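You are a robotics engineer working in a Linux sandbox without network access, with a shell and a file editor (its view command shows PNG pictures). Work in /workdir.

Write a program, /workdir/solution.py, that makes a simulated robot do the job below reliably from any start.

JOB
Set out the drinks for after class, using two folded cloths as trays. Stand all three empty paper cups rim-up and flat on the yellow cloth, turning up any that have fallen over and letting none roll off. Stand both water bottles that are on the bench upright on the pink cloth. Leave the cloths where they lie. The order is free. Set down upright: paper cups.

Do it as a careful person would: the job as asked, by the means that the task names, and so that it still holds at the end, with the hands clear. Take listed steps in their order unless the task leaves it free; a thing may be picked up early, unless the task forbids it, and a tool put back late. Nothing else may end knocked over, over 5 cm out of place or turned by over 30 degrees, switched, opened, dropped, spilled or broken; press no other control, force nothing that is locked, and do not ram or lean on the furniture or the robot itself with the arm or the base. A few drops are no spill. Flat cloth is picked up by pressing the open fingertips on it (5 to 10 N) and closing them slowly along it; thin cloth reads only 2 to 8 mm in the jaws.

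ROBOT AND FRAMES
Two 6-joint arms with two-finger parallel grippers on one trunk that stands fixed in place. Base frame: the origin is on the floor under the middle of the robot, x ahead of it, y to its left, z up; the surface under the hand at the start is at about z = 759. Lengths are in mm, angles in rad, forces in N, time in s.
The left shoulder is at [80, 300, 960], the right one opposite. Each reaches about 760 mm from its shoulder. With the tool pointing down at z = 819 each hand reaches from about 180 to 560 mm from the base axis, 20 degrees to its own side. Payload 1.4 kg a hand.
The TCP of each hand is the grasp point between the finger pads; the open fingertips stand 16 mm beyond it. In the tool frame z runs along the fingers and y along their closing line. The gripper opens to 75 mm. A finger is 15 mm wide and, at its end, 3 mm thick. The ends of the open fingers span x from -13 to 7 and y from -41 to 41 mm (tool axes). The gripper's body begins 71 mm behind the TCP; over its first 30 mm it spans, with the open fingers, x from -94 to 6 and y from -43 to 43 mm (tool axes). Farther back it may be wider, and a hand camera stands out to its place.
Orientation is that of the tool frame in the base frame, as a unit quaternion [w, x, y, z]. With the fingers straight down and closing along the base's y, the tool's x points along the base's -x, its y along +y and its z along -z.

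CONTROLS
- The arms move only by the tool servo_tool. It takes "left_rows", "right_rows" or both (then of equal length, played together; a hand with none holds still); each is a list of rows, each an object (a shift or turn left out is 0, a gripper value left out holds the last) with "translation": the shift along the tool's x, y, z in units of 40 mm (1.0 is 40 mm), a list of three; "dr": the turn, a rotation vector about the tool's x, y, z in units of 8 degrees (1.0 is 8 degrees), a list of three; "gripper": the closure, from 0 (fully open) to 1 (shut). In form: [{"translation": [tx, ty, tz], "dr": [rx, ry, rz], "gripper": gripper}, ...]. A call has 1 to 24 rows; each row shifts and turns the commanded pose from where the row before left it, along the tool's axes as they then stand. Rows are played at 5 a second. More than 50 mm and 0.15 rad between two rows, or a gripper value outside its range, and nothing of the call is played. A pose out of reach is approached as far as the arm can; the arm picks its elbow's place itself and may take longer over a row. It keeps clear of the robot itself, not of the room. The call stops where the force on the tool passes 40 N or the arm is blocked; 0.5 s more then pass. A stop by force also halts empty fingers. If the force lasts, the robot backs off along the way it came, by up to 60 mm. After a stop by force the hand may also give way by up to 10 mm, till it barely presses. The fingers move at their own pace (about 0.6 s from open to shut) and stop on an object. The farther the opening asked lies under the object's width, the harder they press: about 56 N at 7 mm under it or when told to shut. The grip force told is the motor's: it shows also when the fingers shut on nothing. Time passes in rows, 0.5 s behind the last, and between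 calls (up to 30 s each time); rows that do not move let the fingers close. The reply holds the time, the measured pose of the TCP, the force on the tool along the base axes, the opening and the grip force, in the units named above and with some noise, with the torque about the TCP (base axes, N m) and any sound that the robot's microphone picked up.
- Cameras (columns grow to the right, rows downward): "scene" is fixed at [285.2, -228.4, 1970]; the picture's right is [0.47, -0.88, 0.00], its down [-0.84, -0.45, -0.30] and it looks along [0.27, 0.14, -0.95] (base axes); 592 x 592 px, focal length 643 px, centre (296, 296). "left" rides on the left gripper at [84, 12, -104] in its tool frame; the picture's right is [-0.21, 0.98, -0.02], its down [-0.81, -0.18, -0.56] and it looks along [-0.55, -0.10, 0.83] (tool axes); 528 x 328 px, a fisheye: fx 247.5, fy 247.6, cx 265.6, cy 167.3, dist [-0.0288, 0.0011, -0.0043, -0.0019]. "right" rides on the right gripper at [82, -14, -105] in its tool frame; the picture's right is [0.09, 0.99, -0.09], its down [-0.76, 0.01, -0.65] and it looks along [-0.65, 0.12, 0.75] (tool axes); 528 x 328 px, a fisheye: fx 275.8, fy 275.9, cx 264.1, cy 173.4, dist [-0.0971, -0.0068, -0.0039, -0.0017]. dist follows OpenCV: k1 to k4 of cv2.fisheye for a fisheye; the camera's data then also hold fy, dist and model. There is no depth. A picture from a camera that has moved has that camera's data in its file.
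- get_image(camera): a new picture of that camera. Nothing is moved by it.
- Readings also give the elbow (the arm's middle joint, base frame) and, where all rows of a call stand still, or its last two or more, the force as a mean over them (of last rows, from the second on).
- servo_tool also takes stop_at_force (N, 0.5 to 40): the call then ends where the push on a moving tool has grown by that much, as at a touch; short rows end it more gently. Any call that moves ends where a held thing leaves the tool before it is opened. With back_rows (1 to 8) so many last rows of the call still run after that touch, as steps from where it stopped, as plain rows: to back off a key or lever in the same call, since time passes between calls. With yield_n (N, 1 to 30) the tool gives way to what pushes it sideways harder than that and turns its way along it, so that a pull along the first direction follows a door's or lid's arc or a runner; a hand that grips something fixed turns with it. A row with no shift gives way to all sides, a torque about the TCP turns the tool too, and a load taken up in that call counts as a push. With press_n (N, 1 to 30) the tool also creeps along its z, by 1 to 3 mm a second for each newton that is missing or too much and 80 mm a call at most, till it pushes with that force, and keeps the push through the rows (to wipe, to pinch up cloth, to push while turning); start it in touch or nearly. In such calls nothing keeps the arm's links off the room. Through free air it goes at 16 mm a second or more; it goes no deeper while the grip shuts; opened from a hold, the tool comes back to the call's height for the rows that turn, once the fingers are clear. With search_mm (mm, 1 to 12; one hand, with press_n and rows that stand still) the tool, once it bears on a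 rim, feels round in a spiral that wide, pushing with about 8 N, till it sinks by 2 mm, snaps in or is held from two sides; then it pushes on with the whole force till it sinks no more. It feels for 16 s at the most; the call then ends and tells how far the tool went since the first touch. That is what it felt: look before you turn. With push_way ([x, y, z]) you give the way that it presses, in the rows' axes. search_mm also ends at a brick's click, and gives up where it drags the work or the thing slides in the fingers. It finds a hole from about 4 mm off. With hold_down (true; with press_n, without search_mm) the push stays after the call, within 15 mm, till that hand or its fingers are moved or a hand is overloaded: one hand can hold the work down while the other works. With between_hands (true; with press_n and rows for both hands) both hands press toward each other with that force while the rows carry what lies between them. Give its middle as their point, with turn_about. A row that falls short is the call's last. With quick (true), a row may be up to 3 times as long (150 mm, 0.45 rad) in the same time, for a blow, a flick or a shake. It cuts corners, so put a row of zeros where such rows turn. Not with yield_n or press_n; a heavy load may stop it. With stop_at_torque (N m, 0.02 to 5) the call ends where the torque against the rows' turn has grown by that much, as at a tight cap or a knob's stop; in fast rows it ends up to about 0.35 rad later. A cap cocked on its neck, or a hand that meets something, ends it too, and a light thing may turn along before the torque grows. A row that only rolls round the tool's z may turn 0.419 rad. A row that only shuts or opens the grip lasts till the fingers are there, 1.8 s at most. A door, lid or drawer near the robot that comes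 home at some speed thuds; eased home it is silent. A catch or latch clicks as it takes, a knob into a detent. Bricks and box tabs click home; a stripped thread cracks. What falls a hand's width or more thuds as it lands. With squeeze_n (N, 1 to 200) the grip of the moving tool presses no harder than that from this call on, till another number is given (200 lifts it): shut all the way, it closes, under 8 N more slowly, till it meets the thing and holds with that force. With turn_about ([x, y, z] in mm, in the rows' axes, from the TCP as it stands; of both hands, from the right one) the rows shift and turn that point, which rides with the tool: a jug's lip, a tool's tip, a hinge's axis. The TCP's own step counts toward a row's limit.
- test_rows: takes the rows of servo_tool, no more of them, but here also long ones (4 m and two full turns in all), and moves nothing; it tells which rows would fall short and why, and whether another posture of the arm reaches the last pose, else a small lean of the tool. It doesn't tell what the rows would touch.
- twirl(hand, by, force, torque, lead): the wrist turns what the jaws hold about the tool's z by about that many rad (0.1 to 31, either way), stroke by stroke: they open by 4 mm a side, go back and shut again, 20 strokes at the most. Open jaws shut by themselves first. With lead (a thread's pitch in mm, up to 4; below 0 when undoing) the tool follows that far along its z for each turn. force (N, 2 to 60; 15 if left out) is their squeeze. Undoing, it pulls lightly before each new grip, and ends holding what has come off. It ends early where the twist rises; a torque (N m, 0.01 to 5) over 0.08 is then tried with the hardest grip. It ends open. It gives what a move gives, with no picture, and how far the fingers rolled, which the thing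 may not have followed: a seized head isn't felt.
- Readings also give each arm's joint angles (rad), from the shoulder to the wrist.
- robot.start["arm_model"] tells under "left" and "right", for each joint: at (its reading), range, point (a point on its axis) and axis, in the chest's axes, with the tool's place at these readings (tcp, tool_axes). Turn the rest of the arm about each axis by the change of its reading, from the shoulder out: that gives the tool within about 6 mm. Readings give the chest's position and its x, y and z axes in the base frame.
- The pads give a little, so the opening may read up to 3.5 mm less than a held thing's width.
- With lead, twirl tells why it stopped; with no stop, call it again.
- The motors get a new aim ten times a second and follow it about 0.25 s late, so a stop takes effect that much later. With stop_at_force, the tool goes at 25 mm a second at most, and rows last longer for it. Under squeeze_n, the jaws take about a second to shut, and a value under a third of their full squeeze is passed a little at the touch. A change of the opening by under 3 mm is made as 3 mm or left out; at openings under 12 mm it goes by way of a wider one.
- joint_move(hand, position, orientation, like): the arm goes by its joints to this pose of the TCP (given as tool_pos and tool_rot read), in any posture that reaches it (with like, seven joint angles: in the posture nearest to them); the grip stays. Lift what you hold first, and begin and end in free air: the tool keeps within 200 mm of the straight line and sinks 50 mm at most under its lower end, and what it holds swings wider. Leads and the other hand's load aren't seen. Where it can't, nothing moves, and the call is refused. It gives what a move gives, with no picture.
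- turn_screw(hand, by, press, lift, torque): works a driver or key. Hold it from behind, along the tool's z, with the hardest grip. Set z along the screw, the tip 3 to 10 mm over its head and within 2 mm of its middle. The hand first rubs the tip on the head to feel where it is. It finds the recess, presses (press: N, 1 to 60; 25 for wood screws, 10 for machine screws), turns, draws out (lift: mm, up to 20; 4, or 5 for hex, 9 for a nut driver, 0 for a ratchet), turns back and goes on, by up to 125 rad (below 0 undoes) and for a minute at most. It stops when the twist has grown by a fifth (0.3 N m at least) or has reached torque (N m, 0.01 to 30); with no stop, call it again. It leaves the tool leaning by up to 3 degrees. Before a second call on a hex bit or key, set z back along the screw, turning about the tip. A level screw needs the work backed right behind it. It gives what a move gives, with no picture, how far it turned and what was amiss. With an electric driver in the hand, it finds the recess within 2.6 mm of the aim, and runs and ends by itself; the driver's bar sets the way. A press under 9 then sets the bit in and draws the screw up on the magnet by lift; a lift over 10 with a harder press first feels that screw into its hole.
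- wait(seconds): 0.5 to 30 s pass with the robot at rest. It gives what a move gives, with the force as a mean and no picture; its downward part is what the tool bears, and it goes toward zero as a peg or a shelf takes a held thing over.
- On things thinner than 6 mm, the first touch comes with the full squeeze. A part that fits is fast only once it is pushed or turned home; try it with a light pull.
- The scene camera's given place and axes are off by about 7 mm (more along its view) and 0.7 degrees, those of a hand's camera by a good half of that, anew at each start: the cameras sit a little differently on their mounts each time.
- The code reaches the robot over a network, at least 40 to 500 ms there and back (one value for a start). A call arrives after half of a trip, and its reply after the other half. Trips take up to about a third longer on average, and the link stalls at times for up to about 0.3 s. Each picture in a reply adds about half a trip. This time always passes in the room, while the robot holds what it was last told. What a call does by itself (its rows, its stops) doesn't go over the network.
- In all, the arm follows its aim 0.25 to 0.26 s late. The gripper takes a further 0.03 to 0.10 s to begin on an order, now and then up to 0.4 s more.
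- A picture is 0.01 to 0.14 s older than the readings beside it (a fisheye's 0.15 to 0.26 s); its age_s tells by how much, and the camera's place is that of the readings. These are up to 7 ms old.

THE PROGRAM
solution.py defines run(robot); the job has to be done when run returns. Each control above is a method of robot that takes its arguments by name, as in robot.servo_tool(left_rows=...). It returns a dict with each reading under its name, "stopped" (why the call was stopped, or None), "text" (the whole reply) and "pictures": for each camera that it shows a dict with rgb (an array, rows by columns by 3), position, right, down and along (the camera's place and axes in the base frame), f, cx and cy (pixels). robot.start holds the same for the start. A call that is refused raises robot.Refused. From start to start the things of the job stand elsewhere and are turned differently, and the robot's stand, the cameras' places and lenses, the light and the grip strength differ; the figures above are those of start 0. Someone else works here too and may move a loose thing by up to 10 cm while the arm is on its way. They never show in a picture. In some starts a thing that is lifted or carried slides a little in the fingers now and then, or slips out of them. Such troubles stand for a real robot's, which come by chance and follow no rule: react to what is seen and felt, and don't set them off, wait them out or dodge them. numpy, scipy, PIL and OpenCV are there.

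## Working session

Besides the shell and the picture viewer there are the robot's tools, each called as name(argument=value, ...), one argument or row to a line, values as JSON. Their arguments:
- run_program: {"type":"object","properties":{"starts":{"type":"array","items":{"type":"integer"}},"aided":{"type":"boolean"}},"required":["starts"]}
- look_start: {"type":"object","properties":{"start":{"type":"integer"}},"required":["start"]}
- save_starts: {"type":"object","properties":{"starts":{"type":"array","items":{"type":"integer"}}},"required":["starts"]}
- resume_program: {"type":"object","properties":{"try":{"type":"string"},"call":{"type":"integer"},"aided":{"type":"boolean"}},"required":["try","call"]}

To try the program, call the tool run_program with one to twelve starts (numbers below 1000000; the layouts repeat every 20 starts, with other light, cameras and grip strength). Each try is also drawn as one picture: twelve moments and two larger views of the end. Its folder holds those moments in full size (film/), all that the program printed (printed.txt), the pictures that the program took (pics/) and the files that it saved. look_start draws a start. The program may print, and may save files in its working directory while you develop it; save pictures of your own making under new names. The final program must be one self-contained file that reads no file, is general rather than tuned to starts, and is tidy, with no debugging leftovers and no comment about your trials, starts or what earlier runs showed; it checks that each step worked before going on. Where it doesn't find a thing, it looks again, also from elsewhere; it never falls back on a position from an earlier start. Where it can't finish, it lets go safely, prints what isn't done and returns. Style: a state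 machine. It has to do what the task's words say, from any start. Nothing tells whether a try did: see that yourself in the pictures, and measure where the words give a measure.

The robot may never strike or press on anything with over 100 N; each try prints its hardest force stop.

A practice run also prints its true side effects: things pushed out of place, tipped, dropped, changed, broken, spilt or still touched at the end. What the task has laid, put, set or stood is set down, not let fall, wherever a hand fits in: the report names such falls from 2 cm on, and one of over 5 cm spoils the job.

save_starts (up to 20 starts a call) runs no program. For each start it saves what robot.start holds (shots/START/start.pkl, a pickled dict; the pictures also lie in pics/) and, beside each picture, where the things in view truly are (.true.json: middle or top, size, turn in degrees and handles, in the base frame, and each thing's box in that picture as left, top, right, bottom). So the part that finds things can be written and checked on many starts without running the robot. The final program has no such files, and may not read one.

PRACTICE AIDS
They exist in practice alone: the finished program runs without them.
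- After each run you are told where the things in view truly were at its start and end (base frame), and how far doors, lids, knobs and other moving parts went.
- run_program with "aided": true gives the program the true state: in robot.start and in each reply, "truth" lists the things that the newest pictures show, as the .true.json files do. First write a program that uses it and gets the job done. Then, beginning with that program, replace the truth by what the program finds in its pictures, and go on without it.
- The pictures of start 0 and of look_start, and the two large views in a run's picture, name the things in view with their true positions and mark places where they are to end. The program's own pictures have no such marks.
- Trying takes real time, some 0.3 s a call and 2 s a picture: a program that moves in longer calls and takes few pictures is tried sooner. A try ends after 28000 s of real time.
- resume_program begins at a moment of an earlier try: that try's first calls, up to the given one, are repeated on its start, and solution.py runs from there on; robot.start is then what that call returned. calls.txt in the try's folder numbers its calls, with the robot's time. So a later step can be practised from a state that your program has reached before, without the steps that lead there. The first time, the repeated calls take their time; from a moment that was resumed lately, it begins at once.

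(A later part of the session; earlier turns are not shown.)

```bash
cd /workdir && cat src/80_job.py
```

```text
# ----------------------------------------------------------------- the job

# Postures of the left arm: at rest, with the bench in sight, and on a round of looking.
REST = [0.6, -0.05, 1.48, 1.25, -0.64, 0.85]
ROUND = np.array([[-0.03, 0.16, 1.33, 1.45, 0.03, 0.0], [0.51, 0.25, 1.45, 1.45, -0.74, -0.9],
                  [0.44, 0.03, 1.75, 1.08, -0.72, -1.9], [0.29, 0.82, 0.64, 1.37, -0.8, -1.9],
                  [-0.16, 0.62, 0.99, 0.92, -0.54, -1.9], [-0.28, 0.32, 1.43, 1.1, -0.71, -1.9],
                  [-0.59, 0.39, 1.03, 1.45, 0.07, 0.0], [-0.8, 0.58, 0.97, 1.45, 0.7, 1.0],
                  [-0.42, 0.55, 1.11, 0.85, 0.51, 1.9], [0.21, 0.58, 0.77, 1.45, -0.11, 1.5]])
BENCH_ABOUT = 759.0
NEAR = 10.0, 0.15                    # how far a thing that is found again may shift and tilt


class Eyes:
    """Takes pictures, and places them on the map of the bench."""

    def __init__(self, robot, arms):
        self.robot, self.arms = robot, arms
        self.first = [View(hand, robot.start["pictures"][hand], self.stances()) for hand in HANDS]
        self.models = {view.camera: ArmModel(view.camera, view.mount) for view in self.first}
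        self.bench = Bench(self.models, BENCH_ABOUT)
        self.greys, self.scene = {}, None

    def stances(self):
        return {hand: arm.stance() for hand, arm in self.arms.items()}

    def shoot(self, *cameras):
        reply = self.robot.wait(seconds=0.5)
        for arm in self.arms.values():
            arm.read(reply)
        return [View(camera, self.robot.get_image(camera=camera)["pictures"][camera], self.stances())
                for camera in cameras]

    def calibrate(self, views):
        """Make the map. True if most of the pictures fit together."""
        share = self.bench.calibrate([view for view in views if view.camera in HANDS])
        log('calibrated', share, self.bench.z)  #DEV
        for view in views:
            if view.camera not in HANDS:
                self.locate(view)
        for camera in {view.camera for view in views}:
            greys = [view.bench_colour(self.bench.z) for view in views if view.camera == camera]
            self.greys[camera] = np.median([grey for grey in greys if grey is not None]
                                           or [[60, 62, 68]], axis=0)
        return share > 0.7

    def locate(self, view):
        if view.camera in HANDS:
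            self.bench.locate(view)
        elif self.scene:
            view.p, view.R = self.scene
        elif self.bench.locate(view):
            self.scene = view.p, view.R
        view.hide_robot(self.models)

    def sorted_out(self, views):
        """The views whose place is known, with their colours named."""
        views = [view for view in views if view.camera in HANDS or self.scene]
        for view in views:
            view.classify(self.greys[view.camera], self.bench.z)
        return views

    def look(self, hand):
        """A picture from each camera, the one on this hand last."""
        views = self.shoot("scene", OTHER[hand], hand)
        for view in views:
            self.locate(view)
        return self.sorted_out(views)


class Job:
    """The state machine. Each state is a method that returns the next one."""

    MOST_TRANSFERS, MOST_SURVEYS, MOST_STOPS, MOST_APPROACHES = 30, 20, 14, 5

    def __init__(self, robot):
        self.robot = robot
        self.arms = {hand: Arm(robot, hand) for hand in HANDS}
        self.arm = self.arms["left"]
        self.eyes = Eyes(robot, self.arms)
        self.room, self.things, self.sizes = None, [], {}
        self.doubts = []             # where something isn't as it was at the last survey
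        self.fresh = False           # nothing was touched since the last survey
        self.wary = True             # a doubt may break off the transfer; never twice in a row
        self.transfer = None
        self.engaged = False         # the fingers are round the thing
        self.held = None             # the thing in the hand, in the tool's axes
        self.transfers = self.surveys = self.stops = self.failures = self.approaches = 0

    def run(self):
        state = self.rise
        while state:
            log('==', state.__name__)  #DEV
            watch(self, state)  #DEV
            try:
                state = state()
            except (Stopped, self.robot.Refused) as reason:
                print("A move was stopped:", reason)
                self.stops += 1
                state = self.recover if self.stops <= self.MOST_STOPS + 3 else self.report

    # States

    def rise(self):
        """Take both hands up and out of the way."""
        for hand, arm in self.arms.items():
            p, R = fk(hand, arm.q)
            arm.follow([ik(hand, p + [-15, 0, 100], R), mirrored(hand, REST)])
            arm.anchor()
        return self.survey

    def survey(self):
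        """Look at the bench from all round and find everything; if need be, from elsewhere too."""
        self.surveys += 1
        if self.surveys > self.MOST_SURVEYS:
            return self.report
        views = self.eyes.first if self.surveys == 1 else []
        for aside in (0.0, 0.16):
            new = self.go_round(ROUND + [aside, -0.3 * aside, 0, 0, 0, 0])
            views = views + new
            if self.room:
                for view in new:
                    self.eyes.locate(view)
            elif not self.eyes.calibrate(views):
                continue
            if self.take_stock(self.eyes.sorted_out(views)):
                break
        self.fresh, self.wary, self.doubts = True, not self.doubts, []
        return self.plan if self.room else self.report

    def plan(self):
        """Choose the next thing to move, where to and how."""
        self.transfer = None
        if self.transfers < self.MOST_TRANSFERS and self.stops < self.MOST_STOPS:
            self.transfer = next_transfer(self.room, self.things, self.failures)
        if not self.transfer:
            return self.report if self.fresh else self.survey
        self.transfers += 1
        self.arm, self.approaches = self.arms[self.transfer.pick.hand], 0
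        log('TRANSFER', self.transfer.thing.NAME, self.arm.hand, self.transfer.pick.grip.name, self.transfer.thing.middle, self.transfer.thing.axis, '->', self.transfer.goal.middle, self.transfer.goal.axis, 'z in thing', self.transfer.pick.grip.R[:, 2], self.transfer.pick.grip.cost)  #DEV
        return self.reach

    def reach(self):
        """Bring the open hand in front of the thing, seeing on the way that it is still there."""
        thing, _, (hand, grip, frame), _ = self.transfer
        p, R = tool_pose(thing, frame, grip)
        course = self.course(grip.opening)
        way, free = course.way(self.joints(), ik(hand, p + frame @ grip.out, R))
        if not free:
            self.failures += 1
            return self.plan
        self.fresh = False
        near = np.argmax(course.gaps(way, only=thing) < 115)
        for part in np.split(way, [near] if near > 3 else []):
            self.travel(course, part)
            views = self.eyes.look(hand)
            self.check_room(views)
            if self.doubts:
                return self.retire
        seen = self.find_again(thing, views)
        if not seen or norm(seen.middle - thing.middle) > 12 or seen.axis @ thing.axis < 0.98:
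            return self.lose(thing, self.retire)
        self.things[self.things.index(thing)] = seen
        pick = Hold(hand, grip, swing(thing.axis, seen.axis) @ frame)
        self.transfer = self.transfer._replace(thing=seen, pick=pick)
        return self.grasp

    def grasp(self):
        """Move in, close the fingers and feel that they hold something."""
        thing, _, (_, grip, frame), _ = self.transfer
        p, R = tool_pose(thing, frame, grip)
        self.engaged = True
        self.glide(p + 0.6 * frame @ grip.out, R, R / [4, grip.leeway, 5])
        self.glide(p, R, R / [3.5, grip.leeway, 3.5])
        snap(self, 'in')  #DEV
        self.arm.jaws(0, grip.squeeze)
        log('closed', self.arm.width, self.tool()[0] - p)  #DEV
        snap(self, 'closed')  #DEV
        if not self.holding():
            return self.lose(thing, self.let_go)
        self.things.remove(thing)
        self.held = self.in_hand(thing)
        return self.lift

    def lift(self):
        """Raise the thing a little, taking up its weight, and see that it came along."""
        p, R = self.tool()
        top = raised(self.arm.hand, p, R)
        for share in (0.5, 0.7, 0.85) if self.held.HEAVY else ():
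            self.arm.load += 1.0 - share
            self.glide(p + share * (top - p), R, learning=False)
            self.arm.weigh()
            log('   load', self.arm.load)  #DEV
        self.glide(top, R, np.eye(3) / 8)
        return self.carry if self.check_hold() else self.let_go

    def carry(self):
        """Take the thing to just above its place or, failing that, above another free place."""
        self.approaches += 1
        course = self.course(self.arm.width)
        for goal, place in self.places() if self.approaches <= self.MOST_APPROACHES else ():
            p, R = tool_pose(goal, place.frame, place.grip)
            way, free = course.way(self.joints(), ik(place.hand, raised(place.hand, p, R), R))
            if free:
                break
        else:
            return self.put_down
        if goal is not self.transfer.goal: log('NOTE other place', goal.middle, goal.axis)  #DEV
        self.transfer, before = self.transfer._replace(goal=goal, place=place), self.held
        self.travel(course, way)
        if not self.check_hold():
            return self.let_go
        slid = angle_between(self.held.axis, before.axis) > (2 + self.approaches) * DEG
        return self.carry if slid or self.in_doubt(goal) else self.set_down

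    def set_down(self):
        """Lower the thing until it stands."""
        _, goal, _, (_, grip, frame) = self.transfer
        R = frame @ grip.R
        R = swing(R @ self.held.axis, goal.axis) @ R
        p = goal.foot - R @ self.held.foot
        self.glide(p + 11 * UP, R, np.eye(3) / [2, 2, 4])
        self.glide(p, R, np.eye(3) / [3, 3, 4], learning=False)
        log('down', self.held.carried(*self.tool()).foot - goal.foot)  #DEV
        if self.held.HEAVY:
            self.arm.unload()
            log('unloaded', self.held.carried(*self.tool()).foot - goal.foot)  #DEV
        snap(self, 'down')  #DEV
        return self.let_go

    def put_down(self):
        """With nowhere to take it, lower the thing onto whatever is under it."""
        p, R = self.tool()
        shell = self.held.carried(p, R).shell(8, 24)
        self.failures += 1
        for drop in range(0, 400, 2):
            points = shell - drop * UP
            gaps = [points[:, 2] - self.room.ground(points), self.room.clutter.distance(points)]
            if np.min(gaps + [thing.distance(points) for thing in self.things]) < 2:
                break
        with contextlib.suppress(Stopped):
            self.glide(p - drop * UP, R, learning=False)
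        return self.let_go

    def let_go(self):
        """Open the fingers, draw them off the thing and see how it stands."""
        grip = self.transfer.pick.grip
        p, R = self.tool()
        thing = self.held.carried(p, R) if self.held else None
        self.held, self.engaged, self.arm.load = None, False, 0.0
        if thing:
            self.things.append(thing)
        self.arm.jaws(grip.release)
        snap(self, 'open')  #DEV
        self.glide(p + R @ grip.R.T @ grip.out, R)
        if not thing:
            return self.retire
        seen = self.find_again(thing, self.eyes.look(self.arm.hand))
        if not seen:
            return self.lose(thing, self.retire)
        self.things[-1] = seen
        return self.withdraw

    def withdraw(self):
        """Go back to rest, and see whether everything is as it should be."""
        self.go_to_rest()
        self.wary = True
        self.check_room(self.eyes.look(self.arm.hand))
        thing, goal = self.things[-1], self.transfer.goal
        cloth = self.room.cloths[thing.CLOTH]
        amiss = stands_on(goal, cloth) and not stands_on(thing, cloth)
        return self.survey if self.doubts or amiss else self.plan

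    def retire(self):
        """Go back to rest after a surprise."""
        self.go_to_rest()
        return self.survey

    def recover(self):
        """After a stopped move: go on with what is still held, else start afresh."""
        self.failures += 1
        if self.held and self.check_hold():
            return self.carry if self.stops < self.MOST_STOPS else self.put_down
        if self.engaged:
            return self.let_go
        return self.retire if self.room else self.survey

    def report(self):
        """Say what is done and what isn't."""
        for kind, name in ((Cup, "yellow"), (Bottle, "pink")):
            done = sum(type(thing) is kind and stands_on(thing, self.room.cloths[kind.CLOTH])
                       for thing in self.things)
            print("Done:" if done == kind.COUNT else "NOT done:",
                  f"{done} of {kind.COUNT} {kind.NAME}s stand on the {name} cloth.")
        final(self)  #DEV

    # Seeing

    def go_round(self, postures):
        views = self.eyes.shoot("scene")
        for hand, arm in self.arms.items():
            self.arm = arm
            for q in mirrored(hand, [*postures, REST]):
                arm.follow([(arm.q + q) / 2 - [0, 0.08, 0, 0, 0, 0], q], opening=JAW_MAX)
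                views += self.eyes.shoot(hand)
        return views

    def take_stock(self, views):
        """Find the cloths, the things and the clutter. True if nothing is missing."""
        bench = self.eyes.bench
        cloths = {colour: self.room.cloths[colour].followed(views) if self.room
                  else Cloth.find(colour, views, bench.z) for colour in (YELLOW, PINK)}
        if not all(cloths.values()):
            return False
        self.room = Room(self.eyes.models, bench.z, cloths)
        again = [self.find_again(thing, views, sure=True) for thing in self.things]
        self.things = [seen for seen in again if seen]
        for kind in (Bottle, Cup):
            found = find_bodies(kind(UP, UP, self.sizes.get(kind, kind.SIZE)), views,
                                self.room.ground, self.things, kind not in self.sizes)
            if found:
                self.sizes[kind] = np.median([thing.size for thing in found], axis=0)
            self.things += found
        self.room.clutter = Clutter(views, bench, cloths.values(), self.things)
        stock(self, views)  #DEV
        return len(self.things) == Cup.COUNT + Bottle.COUNT

    def others(self, thing):
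        """What may hide a thing on the bench."""
        held = [self.held.carried(*self.tool())] if self.held and thing in self.things else []
        return [other for other in self.things if other is not thing] + held

    def find_again(self, thing, views, guesses=None, sure=False):
        """The thing as the views show it near where it was, or near one of the guesses; or None."""
        others = self.others(thing)
        seen, share = thing.fitted(views, others, slack=NEAR)
        first = share  #DEV
        if share < 0.72:
            guesses = guesses or [thing.carried(shift, np.eye(3)) for shift in 12 * ring(6)]
            rough, _ = max((guess.fitted(views, others, slack=NEAR) for guess in guesses),
                           key=lambda fit: fit[1] - 0.1 * angle_between(fit[0].axis, thing.axis))
            better = rough.fitted(views, others, slack=NEAR, reaches=(6, 3.5))
            if better[1] > share + 0.06 + 0.1 * angle_between(rough.axis, thing.axis):
                seen, share = better
        likeness = max(seen.likeness(views)[0][0], 0)
        log('   again', thing.NAME, seen.middle - thing.middle, angle_between(seen.axis, thing.axis) / DEG, 'tilt', seen.tilt / DEG, 'low', seen.lowest() - self.room.z, 'share', first, share, 'like', likeness)  #DEV
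        keep(self, thing, seen, views)  #DEV
        if sure:
            return seen if share * likeness > 0.3 else None
        return seen if share > 0.3 and share + likeness > 0.7 else None

    def check_room(self, views):
        """Note a doubt for each cloth, and each thing in plain sight, that isn't where it was."""
        if not self.wary:
            return
        for thing in self.things:
            if thing.in_sight(views, self.others(thing)):
                seen = self.find_again(thing, views)
                if not seen or norm(seen.middle - thing.middle) > 10:
                    self.doubts.append(Vicinity(thing.middle, thing.highest()))
                    log('NOTE doubt', thing.NAME, thing.middle)  #DEV
        self.doubts += [Vicinity(cloth.middle, cloth.z) for cloth in self.room.cloths.values()
                        if cloth.followed(views) is not cloth]

    def in_doubt(self, place):
        return any(norm(place.middle[:2] - doubt.middle) < 200 for doubt in self.doubts)

    def lose(self, thing, state):
        """Note that a thing isn't where it was thought to be, and go on to this state."""
        self.failures += 1
        self.doubts.append(Vicinity(thing.middle, thing.highest()))
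        return state

    def holding(self):
        return self.arm.width > 0.35 * self.transfer.pick.grip.width

    def check_hold(self):
        """See how the thing sits in the hand. False if it is gone."""
        views = self.eyes.look(self.arm.hand)
        p, R = self.tool()
        thing = self.held.carried(p, R)
        if not self.holding():
            log('NOTE lost', self.arm.width)  #DEV
            keep(self, thing, thing, views)  #DEV
            ground = self.room.ground(thing.middle[None])[0]
            self.held = None
            self.things.append(thing.resting(thing.middle[:2], thing.axis, ground))
            return self.lose(self.things[-1], False)
        slid = [self.held.carried(p - sunk * UP, R @ turn(1, step * (6 + abs(step) / 2) * DEG))
                for sunk in (0, 7) for step in range(-9, 10)]
        seen = self.find_again(thing, views, slid)
        if seen and not (self.droops() and seen.axis @ thing.axis > 0.75):
            self.held = self.in_hand(seen)
        self.check_room(views)
        return True

    def droops(self):
        """A cup held by its foot hinges in the fingers, and comes level again as it is laid down."""
        return self.transfer.pick.grip.name == "foot"

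    # Moving

    def joints(self):
        arm = self.arm
        return arm.q + self.eyes.models[arm.hand].joint_errors(arm.q, arm.load, arm.play)

    def tool(self):
        return fk(self.arm.hand, self.joints())

    def in_hand(self, thing):
        p, R = self.tool()
        return thing.carried(-R.T @ p, R.T)

    def places(self):
        """The goal and then other places where the held thing can be left, each with its hold."""
        grip, frame = self.transfer.pick.grip, frame_along(self.held.axis)
        grip = grip._replace(p=-frame.T @ self.held.foot, R=frame.T, opening=grip.release,
                             out=frame.T @ grip.R.T @ grip.out, tilt=np.pi)
        key, here = HANDS.index(self.arm.hand), self.held.carried(*self.tool())
        for axes, count in (((), 0), ([UP], 9), ([*here.lying_axes(12), -UP], 4)):
            spots = stop_places(self.room, self.things, here, axes, count) if count else []
            for goal in sorted(spots or [self.transfer.goal],
                               key=lambda spot: norm(spot.middle - here.middle)):
                site = Site(goal, [grip], self.room, vacant=goal is not self.transfer.goal)
                if not self.in_doubt(goal) and site.best_by_grip(self.things)[key] < np.inf:
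                    yield goal, site.hold(key, self.things)

    def course(self, width):
        return Course(self.room, self.arm.hand, self.things + self.doubts, width, self.held,
                      50.0 if self.held and self.droops() else 0.0)

    def travel(self, course, way):
        """Go along a way of true joint angles, the slower the nearer it comes to things."""
        arm, model = self.arm, self.eyes.models[self.arm.hand]
        arm.follow(model.readings(way, arm.load), np.clip(8 + 0.7 * course.gaps(way), 8, 36),
                   None if self.held else course.width)

    def glide(self, p, R, gauge=np.zeros((3, 3)), learning=True):
        """Go slowly and straight to a true pose of the tool, until the miss @ gauge is under 1."""
        arm, model = self.arm, self.eyes.models[self.arm.hand]
        start, turned = self.tool()
        shares = np.linspace(0, 1, 5)[1:, None]
        true = ik(arm.hand, start + shares * (p - start),
                  rot_exp(shares * rot_log(R @ turned.T)) @ turned)
        arm.follow(model.readings(true, arm.load), 9.0, learning=learning)
        e0 = [self.tool()[0] - p]  #DEV
        for _ in range(4):
            if norm((self.tool()[0] - p) @ gauge) < 1:
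                break
            arm.nudge(model.readings(true[-1], arm.load, arm.play))
            e0.append(self.tool()[0] - p)  #DEV
        log('   glide', *np.round(e0, 1), 'rot', (rot_log(self.tool()[1] @ R.T) / DEG).round(1), 'q', arm.q)  #DEV

    def go_to_rest(self):
        rest, course = mirrored(self.arm.hand, REST), self.course(self.arm.width)
        errors = self.eyes.models[self.arm.hand].joint_errors(rest)
        self.travel(course, course.way(self.joints(), rest + errors)[0])
        self.arm.anchor()


def run(robot):
    Job(robot).run()
```

```bash
cd /workdir && cat src/10_kin.py src/20_arm.py
```

```text
"""Stand three paper cups on the yellow cloth and two bottles on the pink one.

The hands' cameras survey the bench. Its speckles tie the pictures together,
which calibrates the arms and gives a map on which later pictures are located.
Cups and bottles are fitted as solids of revolution. A planner picks grips,
hands and stops on the way, and a state machine (Job) moves one thing at a
time, looking before and after each step.

Lengths are in mm, angles in rad. Everything is in the base frame.
"""
import contextlib
import copy
import itertools
from collections import namedtuple

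import cv2
import numpy as np
from scipy import ndimage
from scipy.optimize import least_squares, lsq_linear
from scipy.sparse.csgraph import dijkstra
from scipy.spatial.transform import Rotation

DEG = np.pi / 180
UP = np.array([0.0, 0.0, 1.0])
HANDS = ("left", "right")
SIDE = {"left": 1.0, "right": -1.0}
OTHER = {"left": "right", "right": "left"}


# ---------------------------------------------------------------- geometry

def norm(v):
    return np.sqrt(np.sum(np.square(v), axis=-1))


def unit(v):
    v = np.asarray(v, float)
    return v / np.maximum(norm(v), 1e-9)[..., None]


def turn(axis, angle):
    """Rotation matrices about the x (0), y (1) or z (2) axis."""
    angle = np.asarray(angle, float)
    i, j = (axis + 1) % 3, (axis + 2) % 3
    R = np.zeros(angle.shape + (3, 3))
    R[..., axis, axis] = 1
    R[..., i, i] = R[..., j, j] = np.cos(angle)
    R[..., j, i] = np.sin(angle)
    R[..., i, j] = -R[..., j, i]
    return R


def rot_exp(vector):
    return Rotation.from_rotvec(np.array(vector, float)).as_matrix()


def rot_log(R):
    return Rotation.from_matrix(R).as_rotvec()


def transposed(R):
    return np.swapaxes(R, -1, -2)


def apply(R, v):
    return (R @ np.asarray(v, float)[..., None])[..., 0]


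def frame_along(axis):
    """A rotation whose z is `axis`; its x points as far up as it can."""
    hint = UP if abs(axis[2]) < 0.9 else np.array([1.0, 0.0, 0.0])
    x = unit(hint - axis * (hint @ axis))
    return np.column_stack([x, np.cross(axis, x), axis])


def swing(a, b):
    """The least rotation that takes direction a to b."""
    return rot_exp(unit(np.cross(a, b)) * angle_between(a, b))


def ring(count):
    """Unit vectors evenly round the z axis."""
    return turn(2, np.arange(count) * 2 * np.pi / count)[..., 0]


def sphere(count):
    """Unit vectors evenly all round."""
    z = 1 - (2 * np.arange(count) + 1) / count
    return turn(2, 2.4 * np.arange(count))[..., 0] * np.sqrt(1 - z * z)[:, None] + np.outer(z, UP)


def angle_between(a, b):
    return float(np.arccos(np.clip(unit(a) @ unit(b), -1, 1)))


# -------------------------------------------------------------- kinematics
# Joints: base yaw, shoulder, elbow, wrist pitch, wrist yaw, roll.

SHOULDER_OFFSET, UPPER_ARM, WRIST = 20.0, 264.0, 74.0
FOREARM = np.array([-60.0, 0.0, 245.0])
WRIST_TO_TCP = np.array([44.0, 0.0, 166.3])
Q_MIN = np.array([-1.9, -1.45, 0.46, -1.48, -1.45, -2.0])
Q_MAX = np.array([1.9, 2.0, 2.9, 1.48, 1.45, 2.0])
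JAW_MAX = 75.0


def arm_root(hand):
    return np.array([60.0, 300.0 * SIDE[hand], 960.0])


def mirrored(hand, q):
    """A posture of the left arm, for either arm."""
    s = SIDE[hand]
    return np.asarray(q, float) * [s, 1, 1, 1, s, s]


def links(hand, q):
    """Places and axes of shoulder, elbow, wrist pitch, wrist yaw and TCP."""
    q = np.asarray(q, float)
    R0 = turn(2, q[..., 0])
    R1 = R0 @ turn(1, q[..., 1])
    R2 = R1 @ turn(1, q[..., 2])
    R3 = R2 @ turn(1, q[..., 3])
    R4 = R3 @ turn(0, -q[..., 4])
    R5 = R4 @ turn(2, q[..., 5])
    p1 = arm_root(hand) + SHOULDER_OFFSET * R0[..., 0]
    p2 = p1 + UPPER_ARM * R1[..., 2]
    p3 = p2 + R2 @ FOREARM
    p4 = p3 + WRIST * R3[..., 2]
    return (p1, p2, p3, p4, p4 + R5 @ WRIST_TO_TCP), (R1, R2, R3, R4, R5)


def fk(hand, q):
    places, axes = links(hand, q)
    return places[-1], axes[-1]


def ik(hand, p, R):
    """Joints for tool poses; beyond reach the elbow comes out below its range."""
    w = p - R @ WRIST_TO_TCP - arm_root(hand)
    yaw = np.arctan2(w[..., 1], w[..., 0])
    M = turn(2, -yaw) @ R
    side = np.arcsin(np.clip(M[..., 1, 2], -1, 1))
    pitch = np.arctan2(M[..., 0, 2], M[..., 2, 2]) % (2 * np.pi)
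    N = transposed(turn(1, pitch) @ turn(0, -side)) @ M
    roll = np.arctan2(N[..., 1, 0], N[..., 0, 0])
    out = np.hypot(w[..., 0], w[..., 1]) - SHOULDER_OFFSET - WRIST * np.sin(pitch)
    high = w[..., 2] - WRIST * np.cos(pitch)
    fore = norm(FOREARM)
    bend = np.arccos(np.clip((out**2 + high**2 - UPPER_ARM**2 - fore**2)
                             / (2 * UPPER_ARM * fore), -1, 1))
    shoulder = np.arctan2(out, high) - np.arctan2(fore * np.sin(bend),
                                                  UPPER_ARM + fore * np.cos(bend))
    elbow = bend + np.arctan2(-FOREARM[0], FOREARM[2])
    return np.stack([yaw, shoulder, elbow, pitch - shoulder - elbow, side, roll], -1)


def joint_room(q):
    return np.minimum(q - Q_MIN, Q_MAX - q).min(-1)


def jacobian(hand, q):
    """Shift (m) and turn of the tool per turn of each joint."""
    (p1, p2, p3, p4, tcp), (R1, _, R3, _, R5) = links(hand, q)
    across = R1[..., 1]
    axes = np.stack([UP + 0 * tcp, across, across, across, -R3[..., 0], R5[..., 2]], -2)
    levers = np.stack([tcp - p for p in (arm_root(hand), p1, p2, p3, p4, p4)], -2)
    return transposed(np.concatenate([np.cross(axes, levers / 1000), axes], -1))


def joint_torques(hand, q, load=0.0):
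    """Rough torques (N m) that gravity puts on the joints, `load` N at the TCP."""
    (p1, p2, p3, p4, tcp), (R1, _, R3, _, R5) = links(hand, q)
    weights = [(14, (p1 + p2) / 2), (10, (p2 + p3) / 2), (4.5, p4),
               (9, p4 + 70 * R5[..., 2]), (load, tcp)]
    joints = [(p1, R1[..., 1]), (p2, R1[..., 1]), (p3, R1[..., 1]),
              (p4, -R3[..., 0]), (p4, R5[..., 2])]
    torque = np.zeros(np.shape(q))
    for k, (pivot, axis) in enumerate(joints):
        lever = sum(w * (at - pivot) for w, at in weights[k:]) / 1000
        torque[..., k + 1] = lever[..., 0] * axis[..., 1] - lever[..., 1] * axis[..., 0]
    return torque


# Sections of a finger in the tool's axes: z, its slanted edge's x, its thickness.
FINGER = np.array([[16, -8, 3], [8, -14, 4], [0, -20, 6], [-10, -29, 9], [-20, -40, 12],
                   [-31, -53, 16], [-41, -70, 20], [-51, -94, 25], [-68, -94, 27]], float)
FINGER_EDGE = 6.0


def finger_sections(width, side):
    """Points round each section of one finger."""
    return [np.array([[x, side * (width / 2 + y), z] for y in (0, thick)
                      for x in np.linspace(FINGER_EDGE, edge, 2 + int(-edge / 19))])
            for z, edge, thick in FINGER]


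def hand_balls(camera):
    """Balls (x, y, z, radius) round the gripper's body and its camera, in the tool's axes."""
    eye = camera + [8.0, 0.0, -9.0]
    foot = np.array([-15.0, 0.0, eye[2]])
    return np.array([[x, y, -77, 19] for x in (-80, -44, -8) for y in (-32, 0, 32)]
                    + [[-44, 0, z, 32] for z in (-108, -138, -170)]
                    + [[*(foot + t * (eye - foot)), 9] for t in (0.2, 0.45, 0.7)] + [[*eye, 18]])


def arm_balls(places):
    """Balls round the forearm and the wrist's motors."""
    shoulder, elbow, wrist, knuckle, _ = places
    across = unit(np.cross(UP, wrist - shoulder))
    bend = elbow + 0.06 * (wrist - elbow) + 0.23 * np.cross(wrist - elbow, across)
    out = np.cross(unit(knuckle - wrist), across)
    centres = [elbow] + [bend + t * (wrist - bend) for t in (0.1, 0.3, 0.47, 0.64, 0.8, 1)]
    centres += [wrist + 45 * out, knuckle + 45 * out, knuckle + 78 * out]
    return np.stack(centres, -2), np.array([50, 45, 34, 34, 34, 36, 46, 36, 36, 38.0])


Stance = namedtuple("Stance", "q play load width")


class ArmModel:
    """Where an arm truly is, given its readings. Its errors are found by sight.

    The joints have wrong zeros, bend and play. The readings make up for the
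    TCP's shift by a rigid trim, which fades as the arm nears full stretch.
    """

    # Usual value and spread of each error.
    USUAL, SPREAD = np.hstack([
        np.array([[0, 0, 0, 0, 0, 0], [1.2, 1.2, 1.2, 3, 2.5, 3]]) * DEG,             # zeros
        np.array([[0, .04, .09, .18, .4, .4], [0, .03, .05, .12, .2, .3]]) * DEG,     # bend per N m
        np.array([[0, 0, 0, 0, 0, 0], [0, .03, .05, .12, .2, .3]]) * DEG,             # of payload
        np.array([[-.16, -.04, -.03, 0, -.04, 0], [.05] * 5 + [.1]]) * DEG,           # play by way
        np.array([[0, 0, 0, .12, .06, 0], [0, 0, 0, .12, .12, .15]]) * DEG,           # by weight
        np.array([[0, 0, 0], [15, 15, 10]]),                                          # trim shift
        np.array([[0, -1, 0], [.5, .8, 1.3]]) * DEG,                                  # trim tilt
        np.array([[0, 0, 0], [5, 4, 6]]),                                             # camera shift
        np.array([[0, 0, 0], [.4, .4, .4]]) * DEG])                                   # camera tilt
    TRIMMED_AT = [[0, 0.46, 1.62, 1.04, 0, 0], [-0.5, 0.6, 1.5, 1.0, 0, 0]]

    def __init__(self, hand, mount):
        self.hand, self.mount = hand, mount          # the camera's pose on the tool, as told
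        self.state = np.zeros(len(self.SPREAD))      # the errors, in spreads
        self.doubt = np.eye(len(self.SPREAD))
        for q in mirrored(hand, self.TRIMMED_AT):
            p = self.pose(q)[0]
            slopes = (self.pose(q, state=self.nudged())[0] - p).T / 1e-3
            gain = self.doubt @ slopes.T @ np.linalg.inv(
                slopes @ self.doubt @ slopes.T + 3.5 ** 2 * np.eye(3))
            self.state += gain @ (fk(hand, q)[0] - 1.5 * UP - p)
            self.doubt -= gain @ slopes @ self.doubt
        self.belief = self.state.copy(), np.linalg.inv(self.doubt)

    def nudged(self):
        return self.state + 1e-3 * np.eye(len(self.state))

    def errors(self, state=None):
        values = self.USUAL + self.SPREAD * (self.state if state is None else state)
        return np.split(values, [6, 12, 18, 24, 30, 33, 36, 39], axis=-1)

    def joint_errors(self, q, load=0.0, play=0.0, state=None):
        zero, bend, more, by_way, by_weight, shift, tilt, _, _ = self.errors(state)
        own = joint_torques(self.hand, q)
        full = joint_torques(self.hand, q, load) if load else own
        errors = (zero + bend * full + more * (full - own) + by_way * play
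                  + by_weight * np.tanh(full / 0.05))
        moved = shift + np.cross(tilt, fk(self.hand, q + errors)[0] - arm_root(self.hand))
        twist = np.concatenate([moved / 1000, tilt + 0 * moved], -1)
        J = jacobian(self.hand, q)
        trim = np.linalg.solve(transposed(J) @ J + 1e-4 * np.eye(6),
                               transposed(J) @ twist[..., None])[..., 0]
        return errors + trim * 0.15 / np.maximum(np.abs(trim).max(-1, keepdims=True), 0.15)

    def links(self, q, load=0.0, play=0.0, state=None):
        """True places of the joints and the TCP, and the tool's true axes."""
        places, axes = links(self.hand, q + self.joint_errors(q, load, play, state))
        return places, axes[-1]

    def pose(self, q, load=0.0, play=0.0, state=None):
        places, R = self.links(q, load, play, state)
        return places[-1], R

    def readings(self, true, load=0.0, play=0.0, rounds=8):
        """What the joints read when they truly stand like this."""
        q = np.array(true, float)
        for _ in range(rounds):
            q = true - self.joint_errors(q, load, play)
        return q

    def true_mount(self):
        shift, tilt = self.errors()[7:]
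        return self.mount[0] + shift, rot_exp(tilt) @ self.mount[1]

    def camera(self, stance, mount, state=None):
        p, R = self.pose(stance.q, stance.load, stance.play, state)
        shift, tilt = self.errors(state)[7:]
        return p + apply(R, mount[0] + shift), R @ rot_exp(tilt) @ mount[1]

    def camera_slopes(self, stance, mount):
        """How the camera shifts and turns with each error."""
        p, R = self.camera(stance, mount)
        ps, Rs = self.camera(stance, mount, self.nudged())
        return np.hstack([ps - p, rot_log(Rs @ R.T)]).T / 1e-3
# ------------------------------------------------------------------ motion

class Stopped(Exception):
    """A move ended before its last row."""


class Arm:
    """Moves one soft arm along joint paths.

    A joint trails its aim by an amount that depends on its load and on the way
    it last turned. That lead is learnt from the readings and added to the aim.
    """

    # Per joint: constant, sag per N m, friction, friction per N m, sag per
    # N m of payload (degrees).
    LEAD = [[0, 0, 0.2, 0, 0], [0, -0.04, 0.3, 0.06, -0.72], [0, 0.05, 0.3, 0.06, -0.72],
            [0, -0.1, 0.3, 0.15, -5.7], [0, 0, 0.3, 0.1, -5.7], [0, 0, 0.3, 0.1, -5.7]]
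    LEAD_DOUBT = [[0.2, 0, 0.1, 0, 0], [0.4, 0.05, 0.2, 0.03, 0.2], [0.4, 0.1, 0.2, 0.05, 0.3],
                  [0.4, 0.3, 0.2, 0.1, 1], [0.3, 0.3, 0.2, 0.1, 1], [0.3, 0, 0.2, 0.1, 1]]
    TOLERANCE = np.array([0.07, 0.08, 0.11, 0.16, 0.22, 0.4]) * DEG

    def __init__(self, robot, hand):
        self.robot, self.hand = robot, hand
        self.lead = np.array(self.LEAD, float) * DEG
        self.doubt = np.array([np.diag(d) for d in (np.array(self.LEAD_DOUBT) * DEG) ** 2])
        self.way = np.zeros(6)       # the way each joint was last driven
        self.play = np.zeros(6)      # the side of its gear play that it rests on
        self.load = 0.0
        self.q = None
        self.read(robot.start)
        self.aim = self.q.copy()

    def read(self, reply):
        j, s = reply[self.hand + "_joint angles"], SIDE[self.hand]
        q = np.array([-s * j[0], j[1], j[3], j[4], s * (j[5] - np.pi / 2), -s * j[6]])
        if self.q is not None:
            self.play = np.clip(self.play + (q - self.q) / (0.14 * DEG), -1, 1)
        self.q = q
        self.width = reply[self.hand + "_width"]
        self.force = np.array(reply[self.hand + "_force"])

    def stance(self):
        return Stance(self.q.copy(), self.play.copy(), self.load, self.width)

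    def features(self, q, way):
        own = joint_torques(self.hand, q)
        full = joint_torques(self.hand, q, self.load)
        return np.stack([np.ones_like(own), own, way, way * np.abs(full), full - own], -1)

    def lead_at(self, q, way):
        return (self.features(q, way) * self.lead).sum(-1)

    def learn(self, sliding):
        """Kalman update of the lead of the joints that turned up to the end."""
        features = self.features(self.q, self.way)
        for j in np.flatnonzero(sliding):
            f, P = features[j], self.doubt[j]
            P[0, 0] += (0.06 * DEG) ** 2
            gain = P @ f / (f @ P @ f + (0.12 * DEG) ** 2)
            self.lead[j] += gain * (self.aim[j] - self.q[j] - f @ self.lead[j])
            P -= np.outer(gain, f @ P)

    def weigh(self):
        """Correct the load by how much more, or less, the arm sags than it should."""
        sag = self.lead[:, 4] * (joint_torques(self.hand, self.q, 1.0)
                                 - joint_torques(self.hand, self.q))
        more = self.aim - self.q - self.lead_at(self.q, self.way)
        self.load = float(np.clip(self.load + sag @ more / (sag @ sag), 0.1, 9.0))

    def send(self, aims, opening=None, **options):
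        """Play joint aims, one a row."""
        aims = np.clip(aims, Q_MIN - [0, 0, 0.1, 0.045, 0.05, 0.05], Q_MAX + 0.045)
        p, R = fk(self.hand, np.vstack([self.aim, aims]))
        parts = np.maximum(norm(np.diff(p, axis=0)) / 47,
                           norm(rot_log(transposed(R[:-1]) @ R[1:])) / 0.145).astype(int) + 1
        aims = np.concatenate([np.linspace(a, b, n + 1)[1:]
                               for a, b, n in zip([self.aim, *aims], aims, parts)])
        p, R = fk(self.hand, np.vstack([self.aim, aims]))
        rows = [{"translation": (R[i].T @ (p[i + 1] - p[i]) / 40).tolist(),
                 "dr": (rot_log(R[i].T @ R[i + 1]) / (8 * DEG)).tolist()}
                for i in range(len(aims))]
        if opening is not None:
            rows[0]["gripper"] = float(np.clip(1 - opening / JAW_MAX, 0, 1))
        for i in range(0, len(rows), 24):
            reply = self.robot.servo_tool(**{self.hand + "_rows": rows[i:i + 24]}, **options)
            self.read(reply)
            self.aim = aims[min(i + 24, len(rows)) - 1].copy()
            trace('servo', self, reply)  #DEV
            if reply["stopped"] or "out of reach" in reply["text"]:
                self.aim, self.way = self.q.copy(), np.zeros(6)
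                raise Stopped(reply["stopped"] or "out of reach")

    def anchor(self):
        """Make the robot's commanded pose the one that is kept here. In free air only."""
        self.aim = np.clip(self.aim, Q_MIN, Q_MAX)
        p, R = fk(self.hand, self.aim)
        q, s = self.aim.tolist(), SIDE[self.hand]
        try:
            self.read(self.robot.joint_move(
                hand=self.hand, position=p.tolist(),
                orientation=np.roll(Rotation.from_matrix(R).as_quat(), 1).tolist(),
                like=[-s * q[0], q[1], 0.0, q[2], q[3], s * q[4] + np.pi / 2, -s * q[5]]))
        except self.robot.Refused:
            log('anchor refused')  #DEV
            return

    def follow(self, path, speed=36.0, opening=None, learning=True):
        """Go through the postures of `path`, at `speed` mm a row by each, easing in and out."""
        speeds = np.repeat(np.broadcast_to(speed, len(path)), 12)
        path = np.vstack([self.q, path])
        fine = np.concatenate([np.linspace(a, b, 12, endpoint=False)
                               for a, b in zip(path, path[1:])] + [path[-1:]])
        p, R = fk(self.hand, fine)
        steps = np.max([norm(np.diff(p, axis=0)),
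                        280 * norm(rot_log(transposed(R[:-1]) @ R[1:])),
                        200 * np.abs(np.diff(fine, axis=0)).max(1)], axis=0)
        along = np.r_[0, np.cumsum(steps + 1e-6)]
        marks = [0.0]
        while marks[-1] < along[-1]:
            limit = np.min(speeds + 0.3 * np.abs(along[1:] - marks[-1]))
            marks.append(marks[-1] + min(limit, 0.3 * limit + marks[-1],
                                         1.0 + 0.45 * (along[-1] - marks[-1])))
        track = np.column_stack([np.interp(marks, along, column) for column in fine.T])
        way, turned, aims = self.way.copy(), self.q.copy(), []
        driven = np.zeros(6, bool)
        for q in track[1:]:
            moves = np.abs(q - turned) > self.TOLERANCE
            way[moves] = np.sign(q - turned)[moves]
            turned[moves] = q[moves]
            driven |= moves
            aims.append(q + self.lead_at(q, way * np.where(driven, 1, 0.5)))
        self.way = way
        before = self.q
        self.send(np.array(aims), opening)
        sliding = driven & (np.abs(self.q - before) > 2 * self.TOLERANCE)
        self.play[sliding] = way[sliding]
        trace('follow', self, path[-1])  #DEV
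        if learning:
            self.learn(sliding)

    def nudge(self, goal):
        """Bring the TCP nearer to its place at `goal`. The big joints turn back only if they must."""
        error, off = fk(self.hand, goal)[0] - fk(self.hand, self.q)[0], goal - self.q
        one_way = self.way * (np.arange(6) < 3) * (off * self.way > -0.45 * DEG)
        step = lsq_linear(np.vstack([1000 * jacobian(self.hand, self.q)[:3], 90 * np.eye(6)]),
                          0.85 * np.r_[error, 45 * off],
                          (np.where(one_way > 0, 0, -1), np.where(one_way < 0, 0, 1))).x
        way = np.where(np.abs(step) > self.TOLERANCE, np.sign(step), self.way)
        step += 0.7 * (self.lead_at(self.q, way) - self.lead_at(self.q, self.way))
        self.way = way
        self.send(np.linspace(self.aim, self.aim + step, 3)[1:])
        trace('trim', self, goal)  #DEV

    def unload(self):
        """Stop bearing the load, so that it comes to rest on what is under it."""
        before, self.load = self.lead_at(self.q, self.way), 0.0
        self.send(self.aim + np.linspace(0, self.lead_at(self.q, self.way) - before, 7)[1:])

    def jaws(self, opening, squeeze=200):
        self.send(np.tile(self.aim, (6, 1)), opening, squeeze_n=squeeze)
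```

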